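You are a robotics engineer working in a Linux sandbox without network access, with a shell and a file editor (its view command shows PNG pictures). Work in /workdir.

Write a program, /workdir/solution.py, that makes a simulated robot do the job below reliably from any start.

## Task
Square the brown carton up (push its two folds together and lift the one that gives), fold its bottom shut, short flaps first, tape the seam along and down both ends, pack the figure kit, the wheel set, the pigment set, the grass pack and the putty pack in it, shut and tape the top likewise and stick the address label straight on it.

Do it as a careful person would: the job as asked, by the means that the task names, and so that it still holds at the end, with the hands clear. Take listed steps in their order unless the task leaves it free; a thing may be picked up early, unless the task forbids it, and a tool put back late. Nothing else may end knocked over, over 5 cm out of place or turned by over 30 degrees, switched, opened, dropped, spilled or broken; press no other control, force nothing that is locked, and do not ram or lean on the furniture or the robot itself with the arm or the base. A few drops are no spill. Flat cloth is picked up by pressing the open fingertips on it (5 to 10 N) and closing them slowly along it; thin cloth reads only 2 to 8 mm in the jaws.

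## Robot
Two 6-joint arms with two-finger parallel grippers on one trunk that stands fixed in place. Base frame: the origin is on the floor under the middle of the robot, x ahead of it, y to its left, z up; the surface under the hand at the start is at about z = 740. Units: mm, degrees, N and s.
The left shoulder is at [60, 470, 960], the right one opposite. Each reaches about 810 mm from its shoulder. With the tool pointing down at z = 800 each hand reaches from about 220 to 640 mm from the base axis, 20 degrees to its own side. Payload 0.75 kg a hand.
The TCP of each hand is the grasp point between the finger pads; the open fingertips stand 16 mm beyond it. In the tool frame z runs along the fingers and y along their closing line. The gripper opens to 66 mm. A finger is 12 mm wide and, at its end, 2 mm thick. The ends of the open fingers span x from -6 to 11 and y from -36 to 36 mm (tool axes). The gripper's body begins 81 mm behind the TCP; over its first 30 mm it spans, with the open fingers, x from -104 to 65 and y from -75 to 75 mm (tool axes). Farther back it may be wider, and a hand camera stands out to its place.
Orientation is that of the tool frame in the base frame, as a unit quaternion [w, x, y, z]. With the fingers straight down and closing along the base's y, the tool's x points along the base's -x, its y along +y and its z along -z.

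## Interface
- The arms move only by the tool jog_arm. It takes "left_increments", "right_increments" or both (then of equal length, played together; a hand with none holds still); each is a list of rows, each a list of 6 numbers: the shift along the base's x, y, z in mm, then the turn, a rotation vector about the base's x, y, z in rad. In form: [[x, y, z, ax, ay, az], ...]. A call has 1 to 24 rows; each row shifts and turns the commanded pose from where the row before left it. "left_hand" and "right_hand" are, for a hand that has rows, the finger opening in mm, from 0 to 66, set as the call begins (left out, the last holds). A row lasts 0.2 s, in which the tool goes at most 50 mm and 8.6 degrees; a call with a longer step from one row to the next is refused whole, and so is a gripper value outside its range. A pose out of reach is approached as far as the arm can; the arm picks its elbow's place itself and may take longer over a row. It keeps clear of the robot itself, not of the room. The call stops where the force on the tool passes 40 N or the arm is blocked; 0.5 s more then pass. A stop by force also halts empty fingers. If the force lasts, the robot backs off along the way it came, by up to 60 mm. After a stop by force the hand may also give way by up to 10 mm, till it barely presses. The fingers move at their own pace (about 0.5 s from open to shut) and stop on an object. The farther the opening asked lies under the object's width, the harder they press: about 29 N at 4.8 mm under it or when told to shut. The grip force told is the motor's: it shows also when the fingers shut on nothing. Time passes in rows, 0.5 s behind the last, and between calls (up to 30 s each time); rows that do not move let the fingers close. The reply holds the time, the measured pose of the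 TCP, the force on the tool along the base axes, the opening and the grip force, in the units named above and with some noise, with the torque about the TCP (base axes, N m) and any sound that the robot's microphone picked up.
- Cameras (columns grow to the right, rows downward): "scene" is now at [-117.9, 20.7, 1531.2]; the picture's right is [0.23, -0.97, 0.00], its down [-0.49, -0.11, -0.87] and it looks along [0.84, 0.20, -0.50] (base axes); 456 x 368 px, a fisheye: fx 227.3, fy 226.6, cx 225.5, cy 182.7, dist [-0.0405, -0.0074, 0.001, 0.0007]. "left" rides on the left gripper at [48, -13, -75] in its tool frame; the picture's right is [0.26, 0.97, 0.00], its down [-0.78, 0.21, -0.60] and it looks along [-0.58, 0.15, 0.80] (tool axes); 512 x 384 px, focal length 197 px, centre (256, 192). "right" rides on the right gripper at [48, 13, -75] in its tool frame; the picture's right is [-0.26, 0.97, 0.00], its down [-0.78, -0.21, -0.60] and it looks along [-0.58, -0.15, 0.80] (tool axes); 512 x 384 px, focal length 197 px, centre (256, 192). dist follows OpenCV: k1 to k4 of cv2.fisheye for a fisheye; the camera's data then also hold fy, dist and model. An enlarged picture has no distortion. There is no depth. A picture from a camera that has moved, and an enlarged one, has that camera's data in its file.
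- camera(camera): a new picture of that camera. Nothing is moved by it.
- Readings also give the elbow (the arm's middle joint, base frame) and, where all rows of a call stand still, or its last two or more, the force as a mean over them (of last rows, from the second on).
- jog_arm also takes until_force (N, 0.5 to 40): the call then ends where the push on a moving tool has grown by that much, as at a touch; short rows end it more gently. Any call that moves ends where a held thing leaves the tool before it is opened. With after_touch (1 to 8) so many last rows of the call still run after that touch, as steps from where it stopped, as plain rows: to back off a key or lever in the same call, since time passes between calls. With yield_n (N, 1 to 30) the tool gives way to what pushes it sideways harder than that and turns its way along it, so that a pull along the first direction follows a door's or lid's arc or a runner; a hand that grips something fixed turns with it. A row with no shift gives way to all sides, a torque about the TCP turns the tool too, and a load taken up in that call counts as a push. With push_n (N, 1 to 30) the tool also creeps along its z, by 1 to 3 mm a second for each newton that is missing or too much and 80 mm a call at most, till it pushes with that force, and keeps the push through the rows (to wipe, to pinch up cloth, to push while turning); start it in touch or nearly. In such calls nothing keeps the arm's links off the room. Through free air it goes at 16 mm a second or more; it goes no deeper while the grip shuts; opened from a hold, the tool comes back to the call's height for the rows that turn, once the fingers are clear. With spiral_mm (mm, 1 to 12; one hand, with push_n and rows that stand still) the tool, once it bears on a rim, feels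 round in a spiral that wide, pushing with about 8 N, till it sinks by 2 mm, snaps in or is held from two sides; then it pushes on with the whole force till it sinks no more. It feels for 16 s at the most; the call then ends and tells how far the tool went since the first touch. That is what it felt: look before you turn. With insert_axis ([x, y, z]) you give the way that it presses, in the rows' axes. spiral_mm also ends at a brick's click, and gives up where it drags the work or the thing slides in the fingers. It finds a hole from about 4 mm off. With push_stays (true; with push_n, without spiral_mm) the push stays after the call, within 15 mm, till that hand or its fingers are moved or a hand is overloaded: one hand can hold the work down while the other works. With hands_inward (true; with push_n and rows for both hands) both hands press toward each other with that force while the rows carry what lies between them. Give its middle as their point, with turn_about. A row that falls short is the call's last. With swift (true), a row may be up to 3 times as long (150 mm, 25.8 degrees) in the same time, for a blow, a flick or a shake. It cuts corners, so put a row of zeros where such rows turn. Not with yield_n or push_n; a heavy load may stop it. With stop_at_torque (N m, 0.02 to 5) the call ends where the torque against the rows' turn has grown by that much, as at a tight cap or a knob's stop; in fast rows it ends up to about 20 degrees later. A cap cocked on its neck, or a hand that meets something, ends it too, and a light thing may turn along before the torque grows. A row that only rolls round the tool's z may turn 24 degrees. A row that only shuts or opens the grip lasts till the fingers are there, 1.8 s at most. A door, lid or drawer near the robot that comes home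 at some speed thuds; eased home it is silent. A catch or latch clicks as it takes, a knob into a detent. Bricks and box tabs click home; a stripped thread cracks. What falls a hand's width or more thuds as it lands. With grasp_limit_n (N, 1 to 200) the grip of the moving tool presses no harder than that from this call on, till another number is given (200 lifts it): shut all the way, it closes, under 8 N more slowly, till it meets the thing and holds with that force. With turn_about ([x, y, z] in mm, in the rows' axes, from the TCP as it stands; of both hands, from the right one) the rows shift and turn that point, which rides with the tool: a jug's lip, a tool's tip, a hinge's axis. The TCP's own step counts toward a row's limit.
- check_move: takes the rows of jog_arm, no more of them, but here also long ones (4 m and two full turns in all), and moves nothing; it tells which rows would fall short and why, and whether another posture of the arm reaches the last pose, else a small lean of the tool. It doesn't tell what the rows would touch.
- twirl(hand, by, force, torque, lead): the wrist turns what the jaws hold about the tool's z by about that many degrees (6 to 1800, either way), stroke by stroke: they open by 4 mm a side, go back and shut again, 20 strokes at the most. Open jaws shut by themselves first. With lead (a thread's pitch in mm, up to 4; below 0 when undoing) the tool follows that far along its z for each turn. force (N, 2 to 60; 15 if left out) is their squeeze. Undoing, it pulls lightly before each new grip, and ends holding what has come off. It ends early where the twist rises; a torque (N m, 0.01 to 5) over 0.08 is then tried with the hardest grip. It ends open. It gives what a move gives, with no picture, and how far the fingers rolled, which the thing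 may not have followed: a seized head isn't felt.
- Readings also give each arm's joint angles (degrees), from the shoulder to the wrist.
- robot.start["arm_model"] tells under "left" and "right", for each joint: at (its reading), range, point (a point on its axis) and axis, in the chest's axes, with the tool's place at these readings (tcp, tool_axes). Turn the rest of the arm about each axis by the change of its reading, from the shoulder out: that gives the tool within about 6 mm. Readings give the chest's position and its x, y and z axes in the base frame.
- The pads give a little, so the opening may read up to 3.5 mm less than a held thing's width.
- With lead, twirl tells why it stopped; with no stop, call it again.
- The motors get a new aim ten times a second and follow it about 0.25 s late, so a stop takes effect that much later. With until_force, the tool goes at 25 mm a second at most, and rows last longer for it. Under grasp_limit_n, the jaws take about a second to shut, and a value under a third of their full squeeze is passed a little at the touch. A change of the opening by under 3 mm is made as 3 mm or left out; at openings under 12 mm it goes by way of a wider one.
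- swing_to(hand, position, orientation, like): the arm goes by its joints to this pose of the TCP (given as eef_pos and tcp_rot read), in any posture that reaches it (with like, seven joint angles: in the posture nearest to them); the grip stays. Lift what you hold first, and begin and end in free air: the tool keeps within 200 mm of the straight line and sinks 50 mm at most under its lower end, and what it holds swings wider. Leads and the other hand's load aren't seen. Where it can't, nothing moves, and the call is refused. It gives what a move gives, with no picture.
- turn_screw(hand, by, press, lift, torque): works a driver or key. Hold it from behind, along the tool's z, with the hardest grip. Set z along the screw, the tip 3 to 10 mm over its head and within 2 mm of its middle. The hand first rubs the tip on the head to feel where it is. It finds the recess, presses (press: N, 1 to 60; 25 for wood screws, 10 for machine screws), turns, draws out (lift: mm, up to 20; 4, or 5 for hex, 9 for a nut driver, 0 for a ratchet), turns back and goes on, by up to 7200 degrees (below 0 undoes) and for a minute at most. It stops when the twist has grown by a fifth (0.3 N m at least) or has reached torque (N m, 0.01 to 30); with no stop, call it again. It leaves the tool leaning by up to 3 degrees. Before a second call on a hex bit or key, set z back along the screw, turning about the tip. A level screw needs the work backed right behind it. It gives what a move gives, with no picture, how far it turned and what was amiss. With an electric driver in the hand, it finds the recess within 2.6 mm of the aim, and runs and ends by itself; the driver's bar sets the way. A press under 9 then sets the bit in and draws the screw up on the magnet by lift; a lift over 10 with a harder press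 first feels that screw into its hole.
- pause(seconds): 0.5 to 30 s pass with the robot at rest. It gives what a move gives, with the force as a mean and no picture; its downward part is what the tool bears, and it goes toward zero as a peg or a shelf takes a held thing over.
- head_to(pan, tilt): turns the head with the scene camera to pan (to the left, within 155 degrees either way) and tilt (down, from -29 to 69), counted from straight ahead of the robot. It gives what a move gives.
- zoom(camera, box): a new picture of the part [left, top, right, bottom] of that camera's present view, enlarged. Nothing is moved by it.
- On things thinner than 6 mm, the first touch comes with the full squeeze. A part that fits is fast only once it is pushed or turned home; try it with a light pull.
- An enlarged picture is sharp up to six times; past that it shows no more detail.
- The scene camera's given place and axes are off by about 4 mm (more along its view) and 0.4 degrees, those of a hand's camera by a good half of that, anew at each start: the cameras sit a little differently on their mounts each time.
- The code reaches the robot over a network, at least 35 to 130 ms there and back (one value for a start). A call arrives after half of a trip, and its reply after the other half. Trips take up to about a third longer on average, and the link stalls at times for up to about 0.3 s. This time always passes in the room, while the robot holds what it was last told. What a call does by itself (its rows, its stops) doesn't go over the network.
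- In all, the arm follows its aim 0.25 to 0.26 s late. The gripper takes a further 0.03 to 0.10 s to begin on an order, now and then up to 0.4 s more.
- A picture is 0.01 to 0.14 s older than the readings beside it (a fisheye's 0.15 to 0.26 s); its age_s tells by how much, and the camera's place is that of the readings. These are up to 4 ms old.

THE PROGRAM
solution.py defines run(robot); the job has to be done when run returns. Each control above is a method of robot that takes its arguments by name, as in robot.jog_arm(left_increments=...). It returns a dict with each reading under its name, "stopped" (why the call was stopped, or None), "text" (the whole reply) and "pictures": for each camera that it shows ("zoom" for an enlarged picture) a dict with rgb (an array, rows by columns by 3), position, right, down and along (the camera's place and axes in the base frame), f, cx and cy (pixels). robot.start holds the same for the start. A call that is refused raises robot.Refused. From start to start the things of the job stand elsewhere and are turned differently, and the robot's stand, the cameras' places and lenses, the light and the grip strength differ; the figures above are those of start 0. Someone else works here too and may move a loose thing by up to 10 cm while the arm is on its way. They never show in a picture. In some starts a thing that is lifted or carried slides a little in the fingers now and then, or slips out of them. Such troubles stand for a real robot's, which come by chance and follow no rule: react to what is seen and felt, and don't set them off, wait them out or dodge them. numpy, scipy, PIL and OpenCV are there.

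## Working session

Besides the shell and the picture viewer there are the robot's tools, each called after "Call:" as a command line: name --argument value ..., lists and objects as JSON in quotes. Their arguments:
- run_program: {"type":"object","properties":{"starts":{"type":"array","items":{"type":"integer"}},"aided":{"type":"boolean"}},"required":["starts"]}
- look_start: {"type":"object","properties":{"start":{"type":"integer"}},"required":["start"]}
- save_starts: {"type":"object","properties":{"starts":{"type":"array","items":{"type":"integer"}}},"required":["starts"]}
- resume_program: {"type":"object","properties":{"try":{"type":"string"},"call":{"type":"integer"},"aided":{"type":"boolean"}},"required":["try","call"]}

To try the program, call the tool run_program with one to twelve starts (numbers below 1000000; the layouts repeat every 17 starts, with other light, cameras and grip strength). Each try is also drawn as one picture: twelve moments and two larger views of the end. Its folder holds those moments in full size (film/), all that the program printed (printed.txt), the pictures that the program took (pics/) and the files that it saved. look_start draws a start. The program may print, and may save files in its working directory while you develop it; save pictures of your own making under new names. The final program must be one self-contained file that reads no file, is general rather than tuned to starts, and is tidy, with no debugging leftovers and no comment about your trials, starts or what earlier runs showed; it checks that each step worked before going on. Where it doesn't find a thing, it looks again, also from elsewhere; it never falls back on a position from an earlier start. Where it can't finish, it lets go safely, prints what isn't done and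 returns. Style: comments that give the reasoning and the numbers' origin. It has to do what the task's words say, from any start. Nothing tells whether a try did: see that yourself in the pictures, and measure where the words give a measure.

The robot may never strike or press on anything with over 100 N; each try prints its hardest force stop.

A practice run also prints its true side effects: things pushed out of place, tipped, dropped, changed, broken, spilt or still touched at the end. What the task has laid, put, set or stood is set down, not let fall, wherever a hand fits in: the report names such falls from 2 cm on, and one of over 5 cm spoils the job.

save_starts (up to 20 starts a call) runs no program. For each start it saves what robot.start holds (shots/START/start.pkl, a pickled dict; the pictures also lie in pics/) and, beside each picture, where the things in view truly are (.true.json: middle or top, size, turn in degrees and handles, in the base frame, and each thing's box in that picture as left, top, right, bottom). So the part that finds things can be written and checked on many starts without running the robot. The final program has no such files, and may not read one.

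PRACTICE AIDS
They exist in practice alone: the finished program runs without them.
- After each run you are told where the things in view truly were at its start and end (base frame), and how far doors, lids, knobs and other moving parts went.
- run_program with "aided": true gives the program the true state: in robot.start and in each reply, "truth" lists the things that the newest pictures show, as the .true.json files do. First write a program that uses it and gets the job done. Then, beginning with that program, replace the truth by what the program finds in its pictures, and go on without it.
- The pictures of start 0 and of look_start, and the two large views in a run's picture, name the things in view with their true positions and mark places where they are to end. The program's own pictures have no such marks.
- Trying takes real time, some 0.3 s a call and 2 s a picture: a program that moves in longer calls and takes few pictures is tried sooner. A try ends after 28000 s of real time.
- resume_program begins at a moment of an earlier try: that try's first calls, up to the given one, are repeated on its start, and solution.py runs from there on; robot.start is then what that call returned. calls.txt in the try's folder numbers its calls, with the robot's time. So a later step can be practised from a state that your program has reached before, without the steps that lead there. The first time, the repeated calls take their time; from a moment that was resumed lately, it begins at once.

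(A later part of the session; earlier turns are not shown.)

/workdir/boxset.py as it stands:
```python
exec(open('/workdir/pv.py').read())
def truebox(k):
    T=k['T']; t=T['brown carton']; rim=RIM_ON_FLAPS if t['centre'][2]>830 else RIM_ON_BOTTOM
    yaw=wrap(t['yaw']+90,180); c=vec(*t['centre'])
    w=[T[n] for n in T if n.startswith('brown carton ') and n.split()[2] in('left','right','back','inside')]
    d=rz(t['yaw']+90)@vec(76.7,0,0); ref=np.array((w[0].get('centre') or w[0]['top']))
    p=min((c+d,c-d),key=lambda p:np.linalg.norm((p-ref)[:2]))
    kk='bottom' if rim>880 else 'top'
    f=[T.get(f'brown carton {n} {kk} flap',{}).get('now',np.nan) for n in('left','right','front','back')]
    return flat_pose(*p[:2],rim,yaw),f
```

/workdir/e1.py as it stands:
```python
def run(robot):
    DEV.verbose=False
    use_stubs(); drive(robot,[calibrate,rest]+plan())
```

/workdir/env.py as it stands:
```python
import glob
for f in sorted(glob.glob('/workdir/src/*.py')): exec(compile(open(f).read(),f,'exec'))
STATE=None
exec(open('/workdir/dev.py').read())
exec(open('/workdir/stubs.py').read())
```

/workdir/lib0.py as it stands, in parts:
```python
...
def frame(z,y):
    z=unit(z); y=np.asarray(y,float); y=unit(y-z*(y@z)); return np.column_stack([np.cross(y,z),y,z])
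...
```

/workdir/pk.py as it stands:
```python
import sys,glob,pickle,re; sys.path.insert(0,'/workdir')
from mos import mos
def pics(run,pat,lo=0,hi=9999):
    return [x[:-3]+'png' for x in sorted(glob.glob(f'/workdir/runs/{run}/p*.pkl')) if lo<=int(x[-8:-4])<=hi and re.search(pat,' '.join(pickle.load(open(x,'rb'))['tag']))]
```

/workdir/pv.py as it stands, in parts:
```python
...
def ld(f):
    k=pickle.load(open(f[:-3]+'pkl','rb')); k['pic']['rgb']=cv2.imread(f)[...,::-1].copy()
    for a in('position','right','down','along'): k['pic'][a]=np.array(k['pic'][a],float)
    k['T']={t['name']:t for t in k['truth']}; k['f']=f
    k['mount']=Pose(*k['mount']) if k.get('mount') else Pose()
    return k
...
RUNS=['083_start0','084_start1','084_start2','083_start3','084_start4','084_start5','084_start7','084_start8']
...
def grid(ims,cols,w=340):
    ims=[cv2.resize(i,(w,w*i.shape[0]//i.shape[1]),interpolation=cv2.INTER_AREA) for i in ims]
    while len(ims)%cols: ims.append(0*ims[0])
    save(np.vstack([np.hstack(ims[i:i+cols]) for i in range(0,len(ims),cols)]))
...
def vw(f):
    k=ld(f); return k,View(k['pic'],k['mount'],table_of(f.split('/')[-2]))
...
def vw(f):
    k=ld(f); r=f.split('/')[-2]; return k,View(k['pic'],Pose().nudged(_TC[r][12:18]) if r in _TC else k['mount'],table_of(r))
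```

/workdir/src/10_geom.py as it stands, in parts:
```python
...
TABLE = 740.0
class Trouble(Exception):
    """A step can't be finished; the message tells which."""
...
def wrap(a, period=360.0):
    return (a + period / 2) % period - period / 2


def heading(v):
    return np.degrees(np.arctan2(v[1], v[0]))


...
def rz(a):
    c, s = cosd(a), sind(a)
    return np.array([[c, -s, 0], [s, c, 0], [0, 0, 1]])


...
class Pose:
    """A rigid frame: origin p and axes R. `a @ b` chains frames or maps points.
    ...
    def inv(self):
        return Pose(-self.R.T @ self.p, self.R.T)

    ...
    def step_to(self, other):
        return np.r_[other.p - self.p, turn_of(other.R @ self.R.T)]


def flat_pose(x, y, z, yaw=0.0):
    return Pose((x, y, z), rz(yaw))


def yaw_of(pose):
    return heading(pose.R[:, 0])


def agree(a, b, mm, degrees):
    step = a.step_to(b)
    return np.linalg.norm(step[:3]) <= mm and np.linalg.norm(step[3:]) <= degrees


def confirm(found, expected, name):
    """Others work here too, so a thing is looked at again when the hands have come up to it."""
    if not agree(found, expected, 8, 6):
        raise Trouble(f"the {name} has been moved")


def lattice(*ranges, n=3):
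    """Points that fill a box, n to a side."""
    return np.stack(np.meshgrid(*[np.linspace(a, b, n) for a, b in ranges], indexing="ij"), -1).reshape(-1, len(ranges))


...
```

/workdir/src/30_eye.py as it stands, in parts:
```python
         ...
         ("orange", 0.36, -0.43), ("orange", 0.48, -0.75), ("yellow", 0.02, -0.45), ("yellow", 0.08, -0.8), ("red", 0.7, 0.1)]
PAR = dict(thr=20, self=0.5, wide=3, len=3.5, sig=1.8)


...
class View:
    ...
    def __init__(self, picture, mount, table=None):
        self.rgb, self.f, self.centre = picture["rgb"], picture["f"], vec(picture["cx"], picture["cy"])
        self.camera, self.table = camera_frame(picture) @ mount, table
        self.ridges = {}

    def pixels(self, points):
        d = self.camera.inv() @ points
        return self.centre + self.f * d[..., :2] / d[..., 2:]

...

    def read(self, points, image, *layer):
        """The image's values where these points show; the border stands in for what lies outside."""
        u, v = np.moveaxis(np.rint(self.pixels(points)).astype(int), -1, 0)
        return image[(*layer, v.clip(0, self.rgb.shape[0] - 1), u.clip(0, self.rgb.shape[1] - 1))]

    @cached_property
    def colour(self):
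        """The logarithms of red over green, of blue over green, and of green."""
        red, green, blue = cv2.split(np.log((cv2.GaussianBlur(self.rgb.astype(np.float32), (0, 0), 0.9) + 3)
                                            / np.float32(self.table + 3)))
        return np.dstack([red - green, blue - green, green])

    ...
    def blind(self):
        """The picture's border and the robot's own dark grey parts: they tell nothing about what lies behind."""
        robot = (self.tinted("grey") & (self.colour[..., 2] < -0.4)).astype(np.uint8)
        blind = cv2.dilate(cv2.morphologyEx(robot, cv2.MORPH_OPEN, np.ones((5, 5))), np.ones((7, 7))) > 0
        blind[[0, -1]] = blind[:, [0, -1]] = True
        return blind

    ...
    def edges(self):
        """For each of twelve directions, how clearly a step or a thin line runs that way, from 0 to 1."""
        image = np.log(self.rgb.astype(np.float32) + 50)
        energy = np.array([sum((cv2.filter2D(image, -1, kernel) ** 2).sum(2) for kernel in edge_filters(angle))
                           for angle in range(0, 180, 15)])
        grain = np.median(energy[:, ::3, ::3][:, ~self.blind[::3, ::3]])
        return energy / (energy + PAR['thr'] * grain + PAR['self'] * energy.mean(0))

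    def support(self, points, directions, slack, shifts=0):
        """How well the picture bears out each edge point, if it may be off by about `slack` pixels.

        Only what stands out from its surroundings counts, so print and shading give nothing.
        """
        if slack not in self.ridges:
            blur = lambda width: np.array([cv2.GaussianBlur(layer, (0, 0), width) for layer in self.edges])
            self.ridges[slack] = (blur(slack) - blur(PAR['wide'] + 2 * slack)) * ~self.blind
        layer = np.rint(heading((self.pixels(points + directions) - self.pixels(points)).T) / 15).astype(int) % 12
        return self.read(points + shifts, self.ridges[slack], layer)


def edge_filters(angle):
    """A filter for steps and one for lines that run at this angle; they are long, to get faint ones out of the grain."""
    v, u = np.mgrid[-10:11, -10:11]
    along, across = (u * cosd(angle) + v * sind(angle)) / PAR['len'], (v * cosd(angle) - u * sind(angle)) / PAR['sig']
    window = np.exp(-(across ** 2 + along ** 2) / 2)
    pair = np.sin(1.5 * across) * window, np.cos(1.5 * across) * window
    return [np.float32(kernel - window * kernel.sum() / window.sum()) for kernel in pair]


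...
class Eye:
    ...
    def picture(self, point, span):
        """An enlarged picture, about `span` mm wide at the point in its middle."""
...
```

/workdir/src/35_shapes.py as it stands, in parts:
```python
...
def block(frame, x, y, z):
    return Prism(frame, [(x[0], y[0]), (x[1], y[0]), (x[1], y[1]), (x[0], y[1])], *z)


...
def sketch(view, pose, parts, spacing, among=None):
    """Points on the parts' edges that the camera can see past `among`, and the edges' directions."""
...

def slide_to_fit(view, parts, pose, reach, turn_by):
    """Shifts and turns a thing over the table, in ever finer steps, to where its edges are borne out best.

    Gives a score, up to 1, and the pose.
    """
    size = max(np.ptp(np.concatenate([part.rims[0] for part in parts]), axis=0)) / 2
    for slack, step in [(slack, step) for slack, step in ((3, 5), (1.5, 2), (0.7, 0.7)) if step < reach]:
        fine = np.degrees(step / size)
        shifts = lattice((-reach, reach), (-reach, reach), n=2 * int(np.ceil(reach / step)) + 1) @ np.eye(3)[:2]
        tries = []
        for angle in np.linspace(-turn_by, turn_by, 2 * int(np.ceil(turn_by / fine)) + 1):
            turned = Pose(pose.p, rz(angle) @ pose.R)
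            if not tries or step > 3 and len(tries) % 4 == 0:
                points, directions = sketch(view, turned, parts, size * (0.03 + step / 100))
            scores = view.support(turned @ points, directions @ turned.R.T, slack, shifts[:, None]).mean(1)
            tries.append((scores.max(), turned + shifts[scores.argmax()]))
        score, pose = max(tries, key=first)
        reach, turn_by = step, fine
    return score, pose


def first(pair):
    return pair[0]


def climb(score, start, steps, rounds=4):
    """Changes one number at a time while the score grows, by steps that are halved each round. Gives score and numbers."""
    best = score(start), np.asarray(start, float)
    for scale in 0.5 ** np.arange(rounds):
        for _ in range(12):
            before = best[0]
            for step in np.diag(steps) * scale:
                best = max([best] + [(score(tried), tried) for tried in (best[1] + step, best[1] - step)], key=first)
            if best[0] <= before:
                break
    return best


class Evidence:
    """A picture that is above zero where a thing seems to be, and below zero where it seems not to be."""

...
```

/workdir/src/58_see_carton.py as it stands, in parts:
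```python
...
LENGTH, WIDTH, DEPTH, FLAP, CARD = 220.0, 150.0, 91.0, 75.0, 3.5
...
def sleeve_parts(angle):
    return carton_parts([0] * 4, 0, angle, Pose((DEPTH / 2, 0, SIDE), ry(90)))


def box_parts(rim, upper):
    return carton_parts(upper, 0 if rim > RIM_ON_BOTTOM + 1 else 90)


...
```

```bash
cd /workdir; cat > t.py <<'E'
exec(open('/workdir/boxset.py').read())
import time
from multiprocessing import Pool
ST=[(0, 0), (0, -42), (84, 0), (84, -42), (87, 53), (90, 90),(50,0),(50,-42),(84,22)]
def one(f):
    k,v=vw(f); b,fl=truebox(k); t=time.time()
    g=flat_pose(*(b.p+(7,-6,0)),yaw_of(b)+3)
    R=[slide_to_fit(v,box_parts(b.p[2],[s,s,l,l]),g,15,6) for s,l in ST]
    S=np.array([r[0] for r in R]); o=np.argsort(-S)
    tr=np.argmin([abs(s-np.nanmean(fl[:2]))+abs(l-np.nanmean(fl[2:])) for s,l in ST])
    tag=[n for n in k['tag'] if n not in('t_find_box','view','picture','call','<lambda>','see_through')][-1]
    p=R[o[0]][1]
    return f,tag,b.p[2],tr,o,S,(p.p-b.p)[:2],yaw_of(p)-yaw_of(b),fl
fs=[f for r in RUNS for f in pics(r,'t_find_box')]
with Pool(2) as P_: R=P_.map(one,fs)
pickle.dump(R,open('v/box.pkl','wb'))
import collections
D=collections.defaultdict(list)
for f,tag,z,tr,o,S,e,a,fl in R:
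    D[z,ST[tr]].append((S[tr],S[tr]/np.delete(S,tr).max(),*np.abs(e),abs(a)))
    if o[0]!=tr: print(f[-20:-4],tag,z,ST[tr],'->',ST[o[0]],S[o[:2]].round(2).tolist(),e,round(a,1),np.round(fl))
np.set_printoptions(precision=2)
for k,v in sorted(D.items()): print(k,len(v),'min',np.min(v,0)[:2],'med',np.median(v,0),'max',np.max(v,0)[2:])
E
OMP_NUM_THREADS=1 timeout 570 python3 t.py
```

```text
083_start0/p0369 tape_right_half 907.0 (90, 90) -> (87, 53) [0.20000000298023224, 0.1899999976158142] [ 1.3 -1.7] -0.5 [90. 90. 90. 90.]
083_start0/p0376 turn_over 907.0 (90, 90) -> (87, 53) [0.20000000298023224, 0.1899999976158142] [ 1.3 -1.7] -0.5 [90. 90. 90. 90.]
083_start0/p0380 roll_over 907.0 (90, 90) -> (87, 53) [0.20000000298023224, 0.1899999976158142] [ 1.3 -1.7] -0.5 [90. 90. 90. 90.]
084_start1/p0392 tape_right_half 907.0 (90, 90) -> (87, 53) [0.2199999988079071, 0.20999999344348907] [ 1.  -1.7] 0.2 [90. 90. 90. 90.]
084_start1/p0399 turn_over 907.0 (90, 90) -> (87, 53) [0.2199999988079071, 0.20999999344348907] [ 1.  -1.7] 0.2 [90. 90. 90. 90.]
084_start1/p0403 roll_over 907.0 (90, 90) -> (87, 53) [0.20999999344348907, 0.20999999344348907] [ 1. -1.] 0.5 [90. 90. 90. 90.]
084_start2/p0369 tape_right_half 907.0 (90, 90) -> (87, 53) [0.15000000596046448, 0.15000000596046448] [-1.3 -1. ] 0.2 [90. 90. 90. 90.]
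084_start2/p0376 turn_over 907.0 (90, 90) -> (87, 53) [0.15000000596046448, 0.15000000596046448] [-1.3 -1. ] 0.2 [90. 90. 90. 90.]
084_start2/p0380 roll_over 907.0 (90, 90) -> (87, 53) [0.14000000059604645, 0.12999999523162842] [-0.7 -1. ] -0.2 [90. 90. 90. 90.]
084_start2/p0699 tape_right_half 833.5 (90, 90) -> (84, 0) [0.15000000596046448, 0.15000000596046448] [0.3 0.7] -0.2 [90. 90. 90. 90.]
084_start2/p0706 make_room 833.5 (90, 90) -> (84, 0) [0.15000000596046448, 0.15000000596046448] [0.3 0.7] -0.2 [90. 90. 90. 90.]
084_start2/p0715 make_room 833.5 (90, 90) -> (84, 0) [0.10999999940395355, 0.10999999940395355] [-0.3 -2.7] 0.5 [90. 90. 90. 90.]
084_start4/p0397 tape_right_half 907.0 (90, 90) -> (87, 53) [0.1899999976158142, 0.1899999976158142] [ 1.  -1.7] 0.2 [90. 90. 90. 90.]
084_start4/p0404 turn_over 907.0 (90, 90) -> (87, 53) [0.1899999976158142, 0.1899999976158142] [ 0.3 -1.7] 0.2 [90. 90. 90. 90.]
084_start4/p0408 roll_over 907.0 (90, 90) -> (87, 53) [0.18000000715255737, 0.18000000715255737] [ 0.3 -1.7] -0.2 [90. 90. 90. 90.]
084_start5/p0368 tape_right_half 907.0 (90, 90) -> (87, 53) [0.2199999988079071, 0.20999999344348907] [ 0.3 -0.3] 0.2 [90. 90. 90. 90.]
084_start5/p0375 turn_over 907.0 (90, 90) -> (87, 53) [0.2199999988079071, 0.20999999344348907] [ 0.3 -0.3] 0.2 [90. 90. 90. 90.]
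084_start5/p0379 roll_over 907.0 (90, 90) -> (87, 53) [0.20999999344348907, 0.20999999344348907] [ 0.3 -0.3] -0.2 [90. 90. 90. 90.]
084_start7/p0383 tape_right_half 907.0 (90, 90) -> (87, 53) [0.23000000417232513, 0.2199999988079071] [2.  0.7] -0.2 [90. 90. 90. 90.]
084_start7/p0390 turn_over 907.0 (90, 90) -> (87, 53) [0.23000000417232513, 0.2199999988079071] [2.  0.7] -0.2 [90. 90. 90. 90.]
084_start8/p0445 tape_right_half 907.0 (90, 90) -> (87, 53) [0.2199999988079071, 0.20999999344348907] [1.3 0. ] -0.2 [90. 90. 90. 90.]
084_start8/p0452 turn_over 907.0 (90, 90) -> (87, 53) [0.2199999988079071, 0.2199999988079071] [1.3 0. ] -0.2 [90. 90. 90. 90.]
084_start8/p0456 roll_over 907.0 (90, 90) -> (87, 53) [0.2199999988079071, 0.2199999988079071] [1.3 0. ] -0.5 [90. 90. 90. 90.]
(np.float64(833.5), (0, -42)) 113 min [0.15 1.03] med [0.19 1.2  0.33 0.33 0.18] max [1.67 1.   0.83]
(np.float64(833.5), (0, 0)) 16 min [0.15 1.14] med [0.17 1.19 0.83 0.67 0.18] max [2.67 1.33 1.34]
(np.float64(833.5), (84, -42)) 24 min [0.13 1.19] med [0.21 1.31 0.33 0.17 0.18] max [1.67 1.   0.66]
(np.float64(833.5), (84, 0)) 6 min [0.1  1.01] med [0.13 1.02 2.67 0.67 0.34] max [2.67 1.33 0.51]
(np.float64(833.5), (87, 53)) 29 min [0.25 1.45] med [0.29 1.5  0.33 0.33 0.18] max [1.   1.33 0.51]
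(np.float64(833.5), (90, 90)) 102 min [0.1  0.96] med [0.19 1.3  0.67 0.33 0.18] max [3.33 2.67 1.34]
(np.float64(907.0), (0, 0)) 16 min [0.17 1.04] med [0.19 1.12 1.83 1.   0.18] max [3.33 1.67 1.34]
(np.float64(907.0), (84, 0)) 24 min [0.13 1.11] med [0.24 1.21 2.   0.67 0.17] max [2.67 2.67 1.  ]
(np.float64(907.0), (87, 53)) 32 min [0.21 1.33] med [0.27 1.38 1.   0.33 0.18] max [2.   1.   0.68]
(np.float64(907.0), (90, 90)) 110 min [0.13 0.94] med [0.21 1.11 1.   0.67 0.18] max [3.67 2.33 1.65]
```

```bash
cd /workdir; python3 - <<'E'
s=open('/workdir/src/30_eye.py').read()
a=s.index("    def support("); b=s.index("def edge_filters")
s=s[:a]+'''    def support(self, points, directions, slack, shifts=np.zeros((1, 3))):
        """How well the picture bears out these edge points, if they may be off by `slack` pixels: a mean for each shift.

        Only what stands out from its surroundings counts, so print and shading give nothing.
        """
        if slack not in self.ridges:
            blur = lambda width: np.array([cv2.GaussianBlur(layer, (0, 0), width) for layer in self.edges])
            self.ridges[slack] = np.concatenate((blur(slack) - blur(3 + 2 * slack)) * ~self.blind)
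        height, width = self.blind.shape
        layer = np.rint(heading((self.pixels(points + directions) - self.pixels(points)).T) / 15) % 12
        x, y, z = np.float32(self.camera.inv() @ points).T[:, None] + np.float32(shifts @ self.camera.R).T[..., None]
        u, v = (np.clip(self.f * d / z + float(c), 0, n - 1) for d, c, n in zip((x, y), self.centre, (width, height)))
        return cv2.remap(self.ridges[slack], u, v + np.float32(layer * height), cv2.INTER_LINEAR).mean(1)


'''+s[b:]
s=s.replace("PAR = dict(thr=20, self=0.5, wide=3, len=3.5, sig=1.8)\n","PAR = {}\n").replace("PAR['thr']","20").replace("PAR['self']","0.5").replace("PAR['len']","3.5").replace("PAR['sig']","1.8")
s=s.replace("self.rgb, self.f, self.centre = picture[\"rgb\"], picture[\"f\"],","self.rgb, self.f, self.centre = picture[\"rgb\"], float(picture[\"f\"]),")
s=s.replace('''    def read(self, points, image, *layer):
        """The image's values where these points show; the border stands in for what lies outside."""
        u, v = np.moveaxis(np.rint(self.pixels(points)).astype(int), -1, 0)
        return image[(*layer, v.clip(0, self.rgb.shape[0] - 1), u.clip(0, self.rgb.shape[1] - 1))]
''','''    def read(self, points, image):
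        """The image's values where these points show; the border stands in for what lies outside."""
        u, v = np.rint(self.pixels(points)).astype(int).T
        return image[v.clip(0, self.rgb.shape[0] - 1), u.clip(0, self.rgb.shape[1] - 1)]
''')
open('/workdir/src/30_eye.py','w').write(s)
s=open('/workdir/src/35_shapes.py').read()
s=s.replace("slack, shifts[:, None]).mean(1)","slack, shifts)")
open('/workdir/src/35_shapes.py','w').write(s)
E
cat > t.py <<'E'
exec(open('/workdir/boxset.py').read())
import time,cProfile,pstats
f=pics('084_start5','t_find_box')[6]
k,v=vw(f); b,fl=truebox(k)
g=flat_pose(*(b.p+(70,-60,0)),yaw_of(b)+23)
def go():
    t=time.time(); v.edges; print(time.time()-t)
    for reach,tb,g in((15,6,b+(5,5,0)),(15,6,b+(5,5,0)),(110,45,flat_pose(*(b.p+(70,-60,0)),yaw_of(b)+23))):
        t=time.time(); s,p=slide_to_fit(v,box_parts(b.p[2],[87,87,53,53]),g,reach,tb); print(s,p.p-b.p,time.time()-t)
cProfile.run('go()','/tmp/p'); pstats.Stats('/tmp/p').sort_stats('tottime').print_stats(6)
E
OMP_NUM_THREADS=1 python3 t.py | cut -c1-150
```

```text
0.6445014476776123
0.26669312 [ 0.7 -0.   0. ] 0.1660311222076416
0.26669312 [ 0.7 -0.   0. ] 0.03293919563293457
0.26676518 [ 0.7 -0.   0. ] 1.0284724235534668
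Wed Dec 30 13:47:41 2026    /tmp/p

         34930 function calls (34678 primitive calls) in 1.873 seconds

   Ordered by: internal time
   List reduced from 213 to 6 due to restriction <6>

   ncalls  tottime  percall  cumtime  percall filename:lineno(function)
       24    0.471    0.020    0.471    0.020 {filter2D}
       93    0.443    0.005    1.123    0.012 /workdir/src/30_eye.py:83(support)
      279    0.317    0.001    0.344    0.001 /workdir/src/30_eye.py:94(<genexpr>)
       93    0.187    0.002    0.187    0.002 {remap}
      895    0.153    0.000    0.153    0.000 {method 'reduce' of 'numpy.ufunc' objects}
       73    0.099    0.001    0.099    0.001 {GaussianBlur}
```

```bash
cd /workdir; python3 - <<'E'
s=open('/workdir/src/35_shapes.py').read()
a=s.index("def slide_to_fit"); b=s.index("def first(pair)")
s=s[:a]+'''def slide_to_fit(view, parts, pose, reach, turn_by):
    """Shifts and turns a thing over the table, in ever finer steps, to where its edges are borne out best.

    Gives a score, up to 1, and the pose.
    """
    size = max(np.ptp(np.concatenate([part.rims[0] for part in parts]), axis=0)) / 2
    for slack, step in [(slack, step) for slack, step in ((4, 7), (2.5, 4), (1.5, 2), (0.7, 0.7)) if 3 * step <= reach]:
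        fine = np.degrees(step / size)
        shifts = lattice((-reach, reach), (-reach, reach), n=2 * int(np.ceil(reach / step)) + 1) @ np.eye(3)[:2]
        tries = []
        for angle in np.linspace(-turn_by, turn_by, 2 * int(np.ceil(turn_by / fine)) + 1):
            turned = Pose(pose.p, rz(angle) @ pose.R)
            if not tries or step > 3 and len(tries) % 4 == 0:
                points, directions = sketch(view, turned, parts, size * (0.03 + step / 150))
            scores = view.support(turned @ points, directions @ turned.R.T, slack, shifts)
            tries.append((scores.max(), turned + shifts[scores.argmax()]))
        score, pose = max(tries, key=first)
        reach, turn_by = 1.5 * step, 1.5 * fine
    return score, pose


class Sighting(Pose):
    """Where a thing was seen, and in which of its possible states."""

    def __init__(self, name, pose, state, parts):
        super().__init__(pose.p, pose.R)
        self.name, self.state, self.parts = name, state, parts


def find(eye, name, shapes, near, reach, turn_by, span):
    """Looks for a thing that has one of these shapes (state: parts) within `reach` mm and `turn_by` degrees of `near`."""
    for view in eye.views(near.p, span):
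        _, pose = max((slide_to_fit(view, parts, near, reach, turn_by) for parts in shapes.values()), key=first)
        score, pose, state = max(((*slide_to_fit(view, shapes[s], pose, 12, 4), s) for s in shapes), key=first)
        DBGF(name, score, pose, state)
        if score > 0.09:        # a thing in plain view scores 0.12 to 0.3
            return Sighting(name, pose, state, shapes[state])
    raise Trouble(f"the {name} isn't to be seen")


def confirm(eye, seen, span=480):
    """Others work here too, so a thing is looked at again when the hands have come up to it."""
    view = eye.view(seen.p, span)
    (here, pose), (elsewhere, _) = (slide_to_fit(view, seen.parts, seen, *bounds) for bounds in ((12, 6), (110, 30)))
    DBGF('confirm ' + seen.name, here, pose, (elsewhere, seen.step_to(pose)))
    if elsewhere > 1.25 * here or not agree(pose, seen, 7, 4):
        raise Trouble(f"the {seen.name} has been moved")


'''+s[b:]
open('/workdir/src/35_shapes.py','w').write(s)
s=open('/workdir/src/10_geom.py').read()
a=s.index("def confirm("); b=s.index("def lattice")
open('/workdir/src/10_geom.py','w').write(s[:a]+s[b:])
E
cat > t.py <<'E'
exec(open('/workdir/boxset.py').read())
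import time
from multiprocessing import Pool
def truesleeve(k):
    T=k['T']; t=T['brown carton']; w=[T[n] for n in('brown carton left wall','brown carton right wall','brown carton back wall') if n in T][0]
    return flat_pose(*t['centre'][:2],TABLE,wrap(t['yaw']+90,180)),180-w['now'] if 'back' in w['name'] else w['now']
def one(f):
    k,v=vw(f); b,a=truesleeve(k); t=time.time()
    tag=[n for n in k['tag'] if n not in('t_find_sleeve','view','picture','call','<lambda>','see_through')][-1]
    AN=(2,10,20,35,50,65,78,90)
    R=[slide_to_fit(v,sleeve_parts(x),flat_pose(365,-95,TABLE),140,35) for x in AN]
    s,p=max(R,key=first); R2=[slide_to_fit(v,sleeve_parts(x),p,12,4) for x in AN]
    s,p=max(R2,key=first)
    return f"{f[-11:-4]} {tag[:9]:9s} a{a:.0f} {np.round([100*r[0] for r in R]).astype(int)} {np.round([100*r[0] for r in R2]).astype(int)} e{(p.p-b.p)[:2]} {yaw_of(p)-yaw_of(b):.1f} {time.time()-t:.1f}"
fs=[f for r in RUNS for f in pics(r,'t_find_sleeve')]
with Pool(2) as P_: print('\n'.join(P_.map(one,fs)))
E
OMP_NUM_THREADS=1 timeout 570 python3 t.py
```

```text
0/p0149 square_up a2 [19 14  8  5  3  5  6  4] [19 14  7  5  7  5  3  5] e[1.4 1.9] 0.5 6.1
0/p0153 drag_flat a2 [14 10  7  5  3  4  6  4] [14 10  6  4  5  4  3  4] e[1.4 2.5] 0.5 5.4
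0/p0160 square_up a2 [14 10  7  5  5  4  7  8] [14 10  4  3  6  3  7  5] e[4.2 2.1] 0.2 5.4
0/p0164 raise_sle a2 [12  8  6  4  5  4  4  8] [12  8  4  2  5  3  6  5] e[ 3.6 -0.1] 0.2 5.5
0/p0187 square_up a89 [ 8  9  8  8  6  5 15 18] [ 4  4  2  1  1  5  6 18] e[ 0.  -0.9] -0.1 5.4
0/p0188 stand_up  a89 [ 8  9  8  7  6  4 15 18] [ 4  4  2  1  1  5  6 18] e[ 0.6 -0.9] -0.1 4.8
0/p0192 roll_over a89 [ 8  8  7  6  5  5 14 17] [ 4  4  3  1  1  5  6 17] e[ 0.  -1.5] 0.2 5.3
1/p0136 square_up a2 [14 11  6  5  5  4  4  3] [14 11  6  3  4  3  4  3] e[ 3.5 -0.5] 0.0 5.2
1/p0140 drag_flat a2 [6 5 4 3 3 2 1 0] [6 5 3 2 2 1 1 1] e[ 3.1 -0.5] -0.1 4.8
1/p0147 square_up a2 [14 11  6  4  5  4  4  3] [14 11  6  4  4  3  3  3] e[4.1 0.1] 0.2 4.4
1/p0151 drag_flat a2 [6 4 3 3 3 2 3 3] [6 4 3 2 2 1 1 2] e[4.1 0.1] 0.1 5.3
1/p0158 square_up a2 [14 11  6  5  5  4  4  3] [14 11  6  4  5  3  3  3] e[ 2.9 -0.1] -0.2 5.4
1/p0162 drag_flat a2 [6 4 3 3 2 2 2 2] [6 4 3 2 2 1 1 1] e[3.3 0.3] -0.4 5.1
1/p0169 square_up a2 [14 11  6  5  5  4  4  3] [14 11  6  3  4  3  3  3] e[ 3.5 -0.6] -0.4 5.2
1/p0173 drag_flat a2 [6 4 4 2 2 2 2 3] [6 4 2 2 1 1 2 2] e[ 4.1 -0.6] -0.7 4.8
1/p0180 square_up a2 [17 11  6  5  6  5  8  9] [17 11  4  3  5  4  8  7] e[3.2 3.1] 0.8 4.9
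1/p0184 raise_sle a2 [14 10  5  5  5  4  4  9] [14 10  4  3  4  3  5  6] e[2.6 3.1] 1.0 4.6
1/p0207 square_up a91 [ 7  5  4  4  4  6 14 19] [ 2  4  3  2  2  6  6 18] e[-1.9  2.6] 0.3 4.7
1/p0208 stand_up  a91 [ 7  5  4  4  4  6 14 19] [ 2  4  3  2  2  6  7 19] e[-2.1  2.6] 0.6 4.9
1/p0212 roll_over a91 [ 6  7  4  6  3  6 13 17] [ 3  4  4  1  1  6  6 17] e[-1.9  2.6] 0.6 4.2
2/p0138 square_up a2 [19 14 10  6  6  5  6 10] [19 15  7  5  6  5  4 10] e[1.3 2. ] 0.2 4.3
2/p0142 drag_flat a2 [15 11  8  5  5  5  6  5] [15 11  6  5  4  4  4  6] e[-0.5  0.4] -0.7 4.6
2/p0149 square_up a2 [19 13  7  4  7  4  8  9] [19 13  5  6  6  4  8  7] e[2.7 2. ] 0.2 4.7
2/p0153 drag_flat a2 [14 10  6  5  4  4  4  9] [14 10  5  3  4  2  5  5] e[2.1 2. ] 0.4 4.6
2/p0160 square_up a2 [15 11  6  5  6  5  9  8] [15 11  4  4  5  4  9  6] e[2.6 2.7] -0.1 4.8
2/p0164 raise_sle a2 [14 10  5  5  5  4  6  8] [14 10  4  3  5  4  7  6] e[2.6 2.1] 0.0 4.5
2/p0187 square_up a90 [ 6  8  8  6  5  4 15 18] [ 3  3  3  2  2  4  8 18] e[-1.   1.1] -0.1 4.4
2/p0188 stand_up  a90 [ 6  8  9  6  5  4 15 18] [ 3  4  3  2  2  4  8 18] e[-0.4  1.1] -0.1 4.8
2/p0192 roll_over a90 [ 6  8  7  6  4  4 14 17] [ 3  4  2  1  1  4  8 17] e[0.2 0.5] -0.3 4.9
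3/p0135 square_up a2 [16 12  7  4  5  4  4  3] [16 12  7  3  4  3  4  3] e[3.7 0. ] -0.3 5.0
3/p0139 drag_flat a2 [8 7 4 3 4 3 3 2] [8 7 4 2 2 1 2 2] e[2.2 1. ] -0.2 4.7
3/p0147 square_up a2 [17 13  7  4  5  5  6  8] [17 13  7  4  4  4  6  5] e[3.2 2.7] 0.1 4.8
3/p0151 drag_flat a2 [13 11  6  5  4  4  4  7] [13 11  6  3  3  3  4  4] e[ 3.2 -0.1] 0.3 4.8
3/p0158 square_up a2 [16 11  6  5  5  5  5  8] [16 11  5  4  4  4  6  4] e[3.2 2.8] 0.1 4.9
3/p0162 raise_sle a2 [14  9  6  4  5  4  4  8] [14  9  4  3  3  4  4  4] e[ 3.4 -1. ] -0.0 4.8
3/p0185 square_up a90 [ 7  7  4  7  6  7 14 17] [ 2  3  3  1  2  6  5 17] e[-2.7 -0.2] 0.4 4.7
3/p0186 stand_up  a90 [ 7  7  4  7  6  7 13 17] [ 3  4  3  1  2  6  5 17] e[-2.7 -0.2] 0.4 4.5
3/p0190 roll_over a90 [ 7  7  7  6  4  7 13 16] [ 3  3  4  1  2  6  5 16] e[-2.1 -0.2] 0.7 4.4
4/p0158 square_up a2 [18 14  9  4  5  6  6  6] [18 14  6  4  7  5  2  9] e[1.2 0.1] 0.4 4.8
4/p0162 drag_flat a2 [13 10  7  5  5  5  6  5] [13 10  6  4  5  3  3  5] e[ 0.  -0.1] 0.5 4.9
4/p0169 square_up a2 [16 10  6  4  6  5  6 10] [16 10  4  4  5  4  6  5] e[3.6 1.3] 0.0 5.3
4/p0173 raise_sle a2 [14  9  5  4  5  4  5  9] [14  9  4  3  4  4  5  5] e[3.  1.3] 0.2 4.8
4/p0188 square_up a2 [15 10  5  4  6  5  6  9] [15 10  3  3  5  4  5  5] e[3.4 3. ] 0.2 5.0
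4/p0192 raise_sle a2 [14  8  5  4  5  4  4  9] [13  8  3  3  4  4  4  4] e[3.4 0.6] 0.2 5.3
4/p0215 square_up a90 [ 6  9  4  3  5  6 10 18] [ 3  4  3  1  1  6  6 18] e[-1.2  1.5] -0.3 5.1
4/p0216 stand_up  a90 [ 6  9  4  3  3  6  6 17] [ 3  3  3  1  1  6  5 17] e[-1.2  0.9] -0.3 4.9
4/p0220 roll_over a90 [ 6  5  3  5  4  6  5 17] [ 3  3  3  1  1  6  5 17] e[-1.2  0.9] -0.3 5.3
5/p0137 square_up a2 [18 15 10  5  5  5  3  8] [18 15  6  5  5  4  3  7] e[5.1 1. ] 0.7 5.3
5/p0141 drag_flat a2 [14 11  8  5  4  6  4  4] [14 11  5  4  4  4  4  4] e[0.9 2.6] 0.4 5.2
5/p0148 square_up a2 [18 14  6  4  4  5  5  9] [18 14  6  4  6  4  6  5] e[3.1 2.7] 0.1 4.7
5/p0152 drag_flat a2 [13 11  6  5  4  5  4  8] [13 11  7  3  4  3  4  5] e[2.2 3.2] 0.6 4.9
5/p0159 square_up a2 [16 11  7  4  6  5  6  9] [16 11  4  3  5  4  6  5] e[4.6 2. ] 0.9 4.6
5/p0163 raise_sle a2 [14  9  6  5  5  4  4  9] [14  9  4  3  4  3  4  5] e[4. 2.] 1.0 4.8
5/p0186 square_up a89 [ 7  9  9  8  4  7 15 19] [ 3  4  2  1  1  6  7 19] e[-1.1 -0.4] 0.7 5.9
5/p0187 stand_up  a89 [ 7 10  9  8  4  7 15 19] [ 3  4  2  1  1  6  7 19] e[-1.1 -0.4] 0.7 6.1
5/p0191 roll_over a89 [ 8  9  7  7  5  5 15 18] [ 2  4  3  1  2  5  6 18] e[-1.1 -0.4] 0.7 6.0
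7/p0152 square_up a2 [19 14  7  6  6  5  5  5] [19 14  6  6  5  5  3  4] e[3.  0.7] -0.2 6.0
7/p0156 drag_flat a2 [14 10  6  5  5  4  4  4] [14 10  5  5  5  4  2  4] e[1.2 1.3] 0.1 5.9
7/p0163 square_up a2 [17 13  6  5  5  5  5  8] [17 13  6  4  5  3  6  6] e[2.7 1.6] -0.2 4.8
7/p0167 drag_flat a2 [13 10  6  5  4  4  4  7] [12 10  6  3  4  3  4  5] e[2.7 1. ] -0.2 5.5
7/p0174 square_up a2 [15 10  6  4  6  4  6  9] [15 10  4  4  5  4  6  6] e[3.6 2.5] 0.4 4.8
7/p0178 raise_sle a2 [13  8  5  4  4  4  4  8] [13  8  4  3  4  3  4  5] e[4.2 1.9] 0.2 4.8
7/p0201 square_up a88 [ 8 10  9  7  5  4 14 18] [ 4  4  3  1  1  6  6 18] e[-0.5 -1.9] -0.5 4.8
7/p0202 stand_up  a88 [ 8  9  9  7  4  4 14 18] [ 3  4  3  1  1  6  6 18] e[-0.5 -1.8] -0.2 5.1
7/p0206 roll_over a88 [ 8  8  8  6  4  6 14 17] [ 4  4  3  1  2  6  6 17] e[-0.1 -1.8] -0.2 4.8
8/p0165 square_up a2 [20 15  8  7  5  7  5  5] [20 15  8  5  5  7  4  4] e[4.1 0. ] 0.3 4.8
8/p0169 drag_flat a2 [14 11  6  5  4  5  4  4] [14 11  6  4  2  5  3  4] e[3.1 0.4] 0.3 4.7
8/p0176 square_up a2 [17 13  6  4  7  5  6  9] [17 13  5  5  6  4  7  7] e[3.7 2.7] -0.3 5.0
8/p0180 drag_flat a2 [13 10  6  5  4  4  5  8] [13 10  6  4  4  3  4  5] e[3.7 1.7] -0.2 5.1
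8/p0187 square_up a2 [15 11  7  5  6  6  6  8] [15 11  4  4  6  5  7  6] e[4.2 2. ] 0.0 4.7
8/p0191 raise_sle a2 [14 10  6  5  4  5  4  8] [14 10  4  4  5  4  5  5] e[4.2 2. ] 0.0 5.3
8/p0206 square_up a2 [14 11  7  5  5  5  4  7] [14 11  6  2  4  5  4  3] e[3.7 2.3] 0.5 5.4
8/p0210 drag_flat a2 [10  9  6  4  4  4  3  5] [10  9  5  1  2  4  3  2] e[1.3 2.3] 1.2 4.9
8/p0217 square_up a2 [14 11  7  5  5  6  5  7] [14 11  5  2  4  5  5  3] e[4.  2.6] 0.6 4.7
8/p0221 raise_sle a2 [12  9  6  5  4  4  4  7] [12  9  5  2  3  4  4  2] e[4.  2.6] 0.6 4.9
8/p0236 square_up a2 [13 11  7  5  4  6  6  7] [13 11  5  2  4  5  6  2] e[2.7 2. ] -0.2 5.3
8/p0240 raise_sle a2 [12  9  5  4  4  5  4  8] [12  9  4  2  2  4  5  2] e[2.5 2. ] -0.2 5.0
8/p0263 square_up a88 [ 9  9  8  6  4  8 15 19] [ 4  4  4  1  1  8  7 19] e[-1.1 -2.8] 0.2 4.3
8/p0264 stand_up  a88 [ 9  9  8  7  5  8 15 19] [ 4  5  4  1  1  8  7 19] e[-1.1 -2.8] 0.2 4.1
8/p0268 roll_over a88 [ 8  8  7  7  4  8 14 17] [ 5  5  4  1  2  8  7 17] e[-0.9 -2.8] 0.2 4.2
```

```bash
cd /workdir; python3 - <<'E'
exec(open('/workdir/pv.py').read())
f=pics('084_start5',' lab ')+pics('084_start7',' lab ')
grid([ld(x)['pic']['rgb'] for x in f],4,w=380)
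E
./G 084 ' (shut|hang|laid|stuck) '
```

```text
== 084_start1
== 084_start2
723 shut [1. 0.1 7. ] -1.0 0 [815.0, 828.0] 0.4 [3.7 1.2 7.7]
733 hang [-12. 1.1 59.5] -2.0 42 [859.0, 930.0] 0.0 [-2.2 0.9 1.7]
735 laid [-3. -0.7 8.5] -2.0 1 [835.0, 854.0] 0.0 [-1.9 -0.3 0.9]
753 stuck [-5. -0.8 -0.5] -1.0 0 [835.0, 835.0] 10.1 [-0.8 -2.4 -0.8]
== 084_start4
== 084_start5
723 shut [1. -0.1 6. ] -2.0 0 [815.0, 828.0] 0.5 [3.5 1. 6.2]
733 hang [-16.1 3.8 59.5] -2.0 41 [860.0, 931.0] 0.3 [-1.7 -0.3 0.7]
735 laid [-4.1 4.2 9.5] -1.0 2 [835.0, 854.0] 0.3 [-2.9 0.5 -1.2]
753 stuck [-7.1 5.1 -0.5] -1.0 0 [835.0, 835.0] 10.3 [0. -0.8 -2.3]
== 084_start7
757 shut [1. 0.1 7. ] 0.0 0 [815.0, 829.0] 0.2 [3. 0.5 4.8]
766 hang [-11. 4.1 61.5] 0.0 41 [862.0, 932.0] 0.2 [-1. 0.9 1.5]
768 laid [-1. 3.3 9.5] 0.0 4 [835.0, 856.0] 0.2 [-0.5 0.3 -0.7]
786 stuck [-3. 3.3 -0.5] 0.0 0 [835.0, 835.0] 10.1 [-1.1 -3.8 -2.1]
== 084_start8
799 shut [1. 0. 7.] -1.0 0 [815.0, 829.0] 0.3 [2.7 1.5 4.2]
809 hang [-14. 2.9 63.5] -1.0 41 [864.0, 934.0] 0.3 [-3.1 1.1 1.1]
811 laid [-5. 3.2 8.5] -1.0 0 [835.0, 853.0] 0.3 [-3.1 -0.9 -5. ]
829 stuck [-6. 3.2 -0.5] -2.0 0 [835.0, 835.0] 10.1 [-2. -1.8 -2.9]
```

View /workdir/v/a.png

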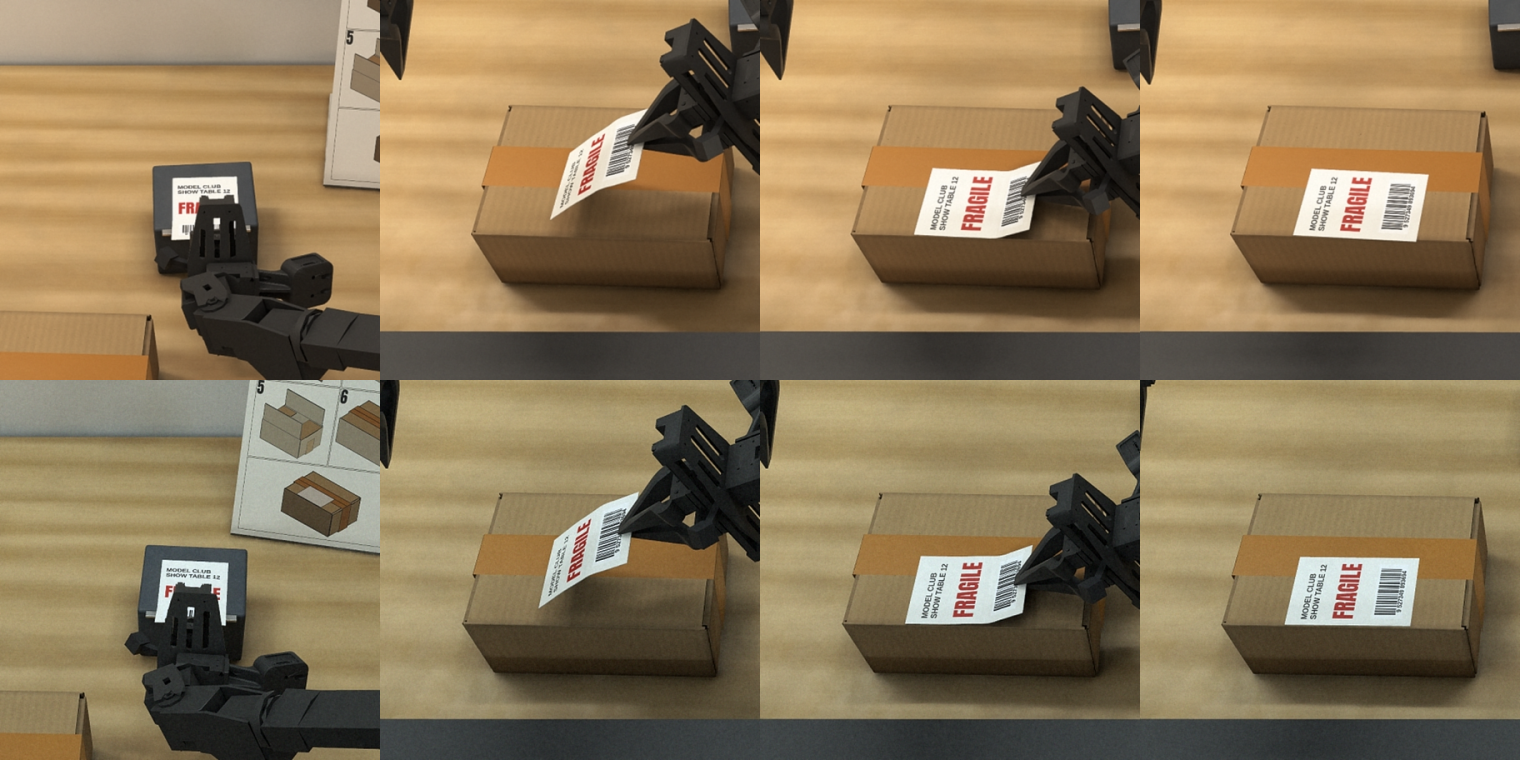

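```bash
cd /workdir; cat > t.py <<'E'
exec(open('/workdir/boxset.py').read())
import time
from multiprocessing import Pool
LP=[block(Pose(),(-57,57),(-38,38),(-.2,0))]; LL=[block(Pose(),(-20,57),(-38,38),(-.2,0))]
def one(f):
    k,v=vw(f); t=k['T']['address label']; b=flat_pose(*t['centre'][:2],815,wrap(t['yaw']+90,180))
    s,p=slide_to_fit(v,LP,flat_pose(585,-40,815),130,40)
    return f"{f[-11:-4]} {k['tag'][-4]} {s:.2f} e{b.inv()@p.p} {yaw_of(p)-yaw_of(b):.1f}"
def two(a):
    f,i=a;k,v=vw(f); t=k['T']['address label']; b=flat_pose(*t['centre'][:2],835.5,wrap(t['yaw']+90-90,180)+90)
    s,p=slide_to_fit(v,LL if i==2 else LP,flat_pose(*(b.p+(5,8,0)),93),30,15)
    return f"{f[-11:-4]} {i} {s:.2f} e{b.inv()@p.p} {yaw_of(p)-yaw_of(b):.1f}"
fs=[f for r in RUNS for f in pics(r,'t_find_label')[0:12:5]]
with Pool(2) as P_: print('\n'.join(P_.map(one,fs)))
fs=[(f,i) for r in RUNS for i,f in enumerate(pics(r,' lab ')) if i>1]
with Pool(2) as P_: print('\n'.join(P_.map(two,fs)))
# tape contrast
def contrast(v,frame,cells):
    out=[]
    for c in cells:
        m=lambda a,b:np.median(v.read(frame@lattice((a,b),(c-4,c+4),(0,0),n=5),v.colour[...,0]-v.colour[...,1]))
        out.append(m(-16,16)-(m(34,60)+m(-60,-34))/2)
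    return np.round(100*np.array(out)).astype(int)
for r in RUNS[:4]:
    for f in pics(r,'t_tape_on_top'):
        k,v=vw(f); b,_=truebox(k); print(f[-11:-4],contrast(v,b+CARD*Z,range(-104,105,13)))
E
OMP_NUM_THREADS=1 timeout 570 python3 t.py
```

```text
0/p0037 clear_packs 0.14 e[  34.  -109.5    0. ] 0.2
0/p0127 clear_packs 0.13 e[  34.  -109.5    0. ] 0.2
0/p0487 pack_next 0.14 e[-100.3  -51.1    0. ] 0.0
1/p0037 clear_packs 0.03 e[-37.7 -38.4   0. ] 3.3
1/p0134 clear_packs 0.03 e[-37.4 -38.9   0. ] 3.3
1/p0535 pack_next 0.19 e[-114.1  -22.6    0. ] 24.1
2/p0037 clear_packs 0.12 e[ 116.2 -106.3    0. ] -37.8
2/p0136 clear_packs 0.12 e[ 116.2 -106.3    0. ] -37.2
2/p0512 pack_next 0.15 e[-88.6   7.9   0. ] 2.4
3/p0037 clear_packs 0.06 e[-41.1 -31.9   0. ] 0.5
3/p0133 clear_packs 0.06 e[-41.4 -34.2   0. ] -2.5
3/p0479 pack_next 0.18 e[-94.6  38.2   0. ] 14.8
4/p0037 clear_packs 0.08 e[ 93.1 -29.1   0. ] 1.8
4/p0135 clear_packs 0.09 e[ 93.1 -29.1   0. ] 1.8
4/p0515 pack_next 0.09 e[ 93.9 -29.1   0. ] 1.8
5/p0037 clear_packs 0.11 e[  81.6 -184.5    0. ] -11.2
5/p0135 clear_packs 0.11 e[  82.2 -184.5    0. ] -11.2
5/p0511 pack_next 0.20 e[-103.1  -76.6    0. ] -5.8
7/p0037 clear_packs 0.13 e[ 144.6 -149.3    0. ] -10.1
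7/p0130 clear_packs 0.12 e[ 144.  -149.3    0. ] -10.1
7/p0496 pack_next 0.11 e[-92.1 -45.4   0. ] 7.1
8/p0037 clear_packs 0.08 e[-41.9 -15.7   0. ] 0.2
8/p0124 clear_packs 0.08 e[-41.9 -15.1   0. ] -0.4
8/p0538 pack_next 0.14 e[-134.6  -17.3    0. ] 2.3
0/p0736 2 0.28 e[-4.   0.9  0. ] 0.6
0/p0754 3 0.34 e[-0.1  1.   0. ] 0.0
2/p0735 2 0.26 e[-3.4  0.8  0. ] 0.6
2/p0753 3 0.30 e[-0.1  0.4  0. ] -0.6
3/p0701 2 0.28 e[-4.6 -1.1  0. ] 0.4
3/p0719 3 0.30 e[-0.9  0.4  0. ] 0.4
5/p0735 2 0.30 e[-3.5  2.   0. ] -0.3
5/p0753 3 0.33 e[0.4 2.2 0. ] 0.4
7/p0768 2 0.32 e[-3.4  0.   0. ] -0.1
7/p0786 3 0.32 e[-0.1 -0.2  0. ] 1.0
8/p0811 2 0.27 e[-4.   0.2  0. ] 0.6
8/p0829 3 0.31 e[-0.1 -0.2  0. ] 0.4
0/p0237 [ -1  -2  -3  -5  -5  -3 -16  -4  -4  -4  -4  -3  -4  -3  -3  -1   1]
0/p0289 [53 53 52 52 52 51 52 53 53 53 54  2  0 -1  0  0  0]
0/p0324 [ 0 -1  0 -1 -1  7 52 53 52 54 55 56 56 56 56 57 59]
0/p0370 [53 52 52 52 52 52 52 53 53 55 55 56 56 56 57 57 58]
0/p0567 [ 1  0 -1 -2 -1  0 -2 -2 -1 -2 -1 -2 -1 -2 -1 -1  0]
0/p0619 [51 49 48 48 47 47 48 48 49 50 50  1 -1 -1 -1 -1 -1]
0/p0655 [-1 -1 -1 -1 -1 27 49 49 49 50 52 52 53 53 54 54 56]
0/p0701 [50 47 47 47 48 48 49 49 50 51 51 52 52 53 54 54 56]
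1/p0257 [  1 -13 -13 -18 -17 -15 -15 -20 -21 -24 -22 -15 -19 -16  -8  -4   1]
1/p0311 [47 44 44 43 43 44 46 47 48 49 50  2  0  0 -1  0  0]
1/p0346 [-1 -1 -1  0  0 13 48 49 50 52 52 54 55 55 55 55 56]
1/p0393 [43 43 43 43 44 46 47 49 50 52 53 54 55 55 55 55 56]
2/p0237 [  0  -3  -4  -5  -5  -4 -13  -5  -4  -4  -3  -6  -6  -6  -4  -2   0]
2/p0289 [56 54 54 54 55 56 56 57 58 59 61  1  0 -1  0 -1  0]
2/p0324 [ 0 -1 -1 -1 -1  2 55 56 57 59 60 62 63 63 64 65 67]
2/p0370 [54 53 54 53 54 54 56 56 57 60 60 62 63 64 64 65 67]
2/p0567 [ 2  1 -2  1  1  1  1 -2  2  0  1  1 -2  1 -3  1  2]
2/p0619 [54 51 52 51 52 52 54 54 55 57 58  3  0 -1 -1 -1 -1]
2/p0654 [ 0 -1 -1 -1 -1 15 54 55 56 57 58 59 60 60 61 61 64]
2/p0700 [51 50 50 52 52 52 54 55 55 57 58 59 60 59 61 61 63]
3/p0235 [ -2  -7 -13 -13 -16 -13 -12 -13 -16 -20 -19 -13 -12 -14  -7  -1   0]
3/p0287 [52 52 51 52 52 53 55 55 57 57 58  1 -1 -1 -1  0  0]
3/p0322 [ 0  0 -1  0 -1 20 56 55 57 57 58 58 59 59 60 59 60]
3/p0337 [ 0  0  0 -1 -1 20 55 55 57 58 59 59 60 60 59 59 60]
3/p0534 [ 0  0 -3  0  0 -2 -2 -1 -1 -1 -1 -1 -6 -3 -4 -1  0]
3/p0586 [50 48 49 49 49 50 52 51 53 53 54  1 -1 -1 -1 -1 -1]
3/p0621 [ 0 -1 -1 -2 -1  4 53 52 53 54 55 55 56 54 56 56 56]
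3/p0667 [47 47 47 48 49 50 52 53 53 53 55 55 56 55 55 55 57]
```

```bash
cd /workdir; cat > t.py <<'E'
exec(open('/workdir/boxset.py').read())
LP=[block(Pose(),(-57,57),(-38,38),(-.2,0))]
ims=[]
for r in RUNS[:4]:
    k,v=vw(pics(r,'t_find_label')[0]); t=k['T']['address label']; b=flat_pose(*t['centre'][:2],815,wrap(t['yaw']+90,180))
    ims.append(np.where(v.blind[...,None],v.rgb//2+np.uint8([0,0,100]),v.rgb))
grid(ims,4,w=380)
E
python3 t.py
```

```text
(no output)
```

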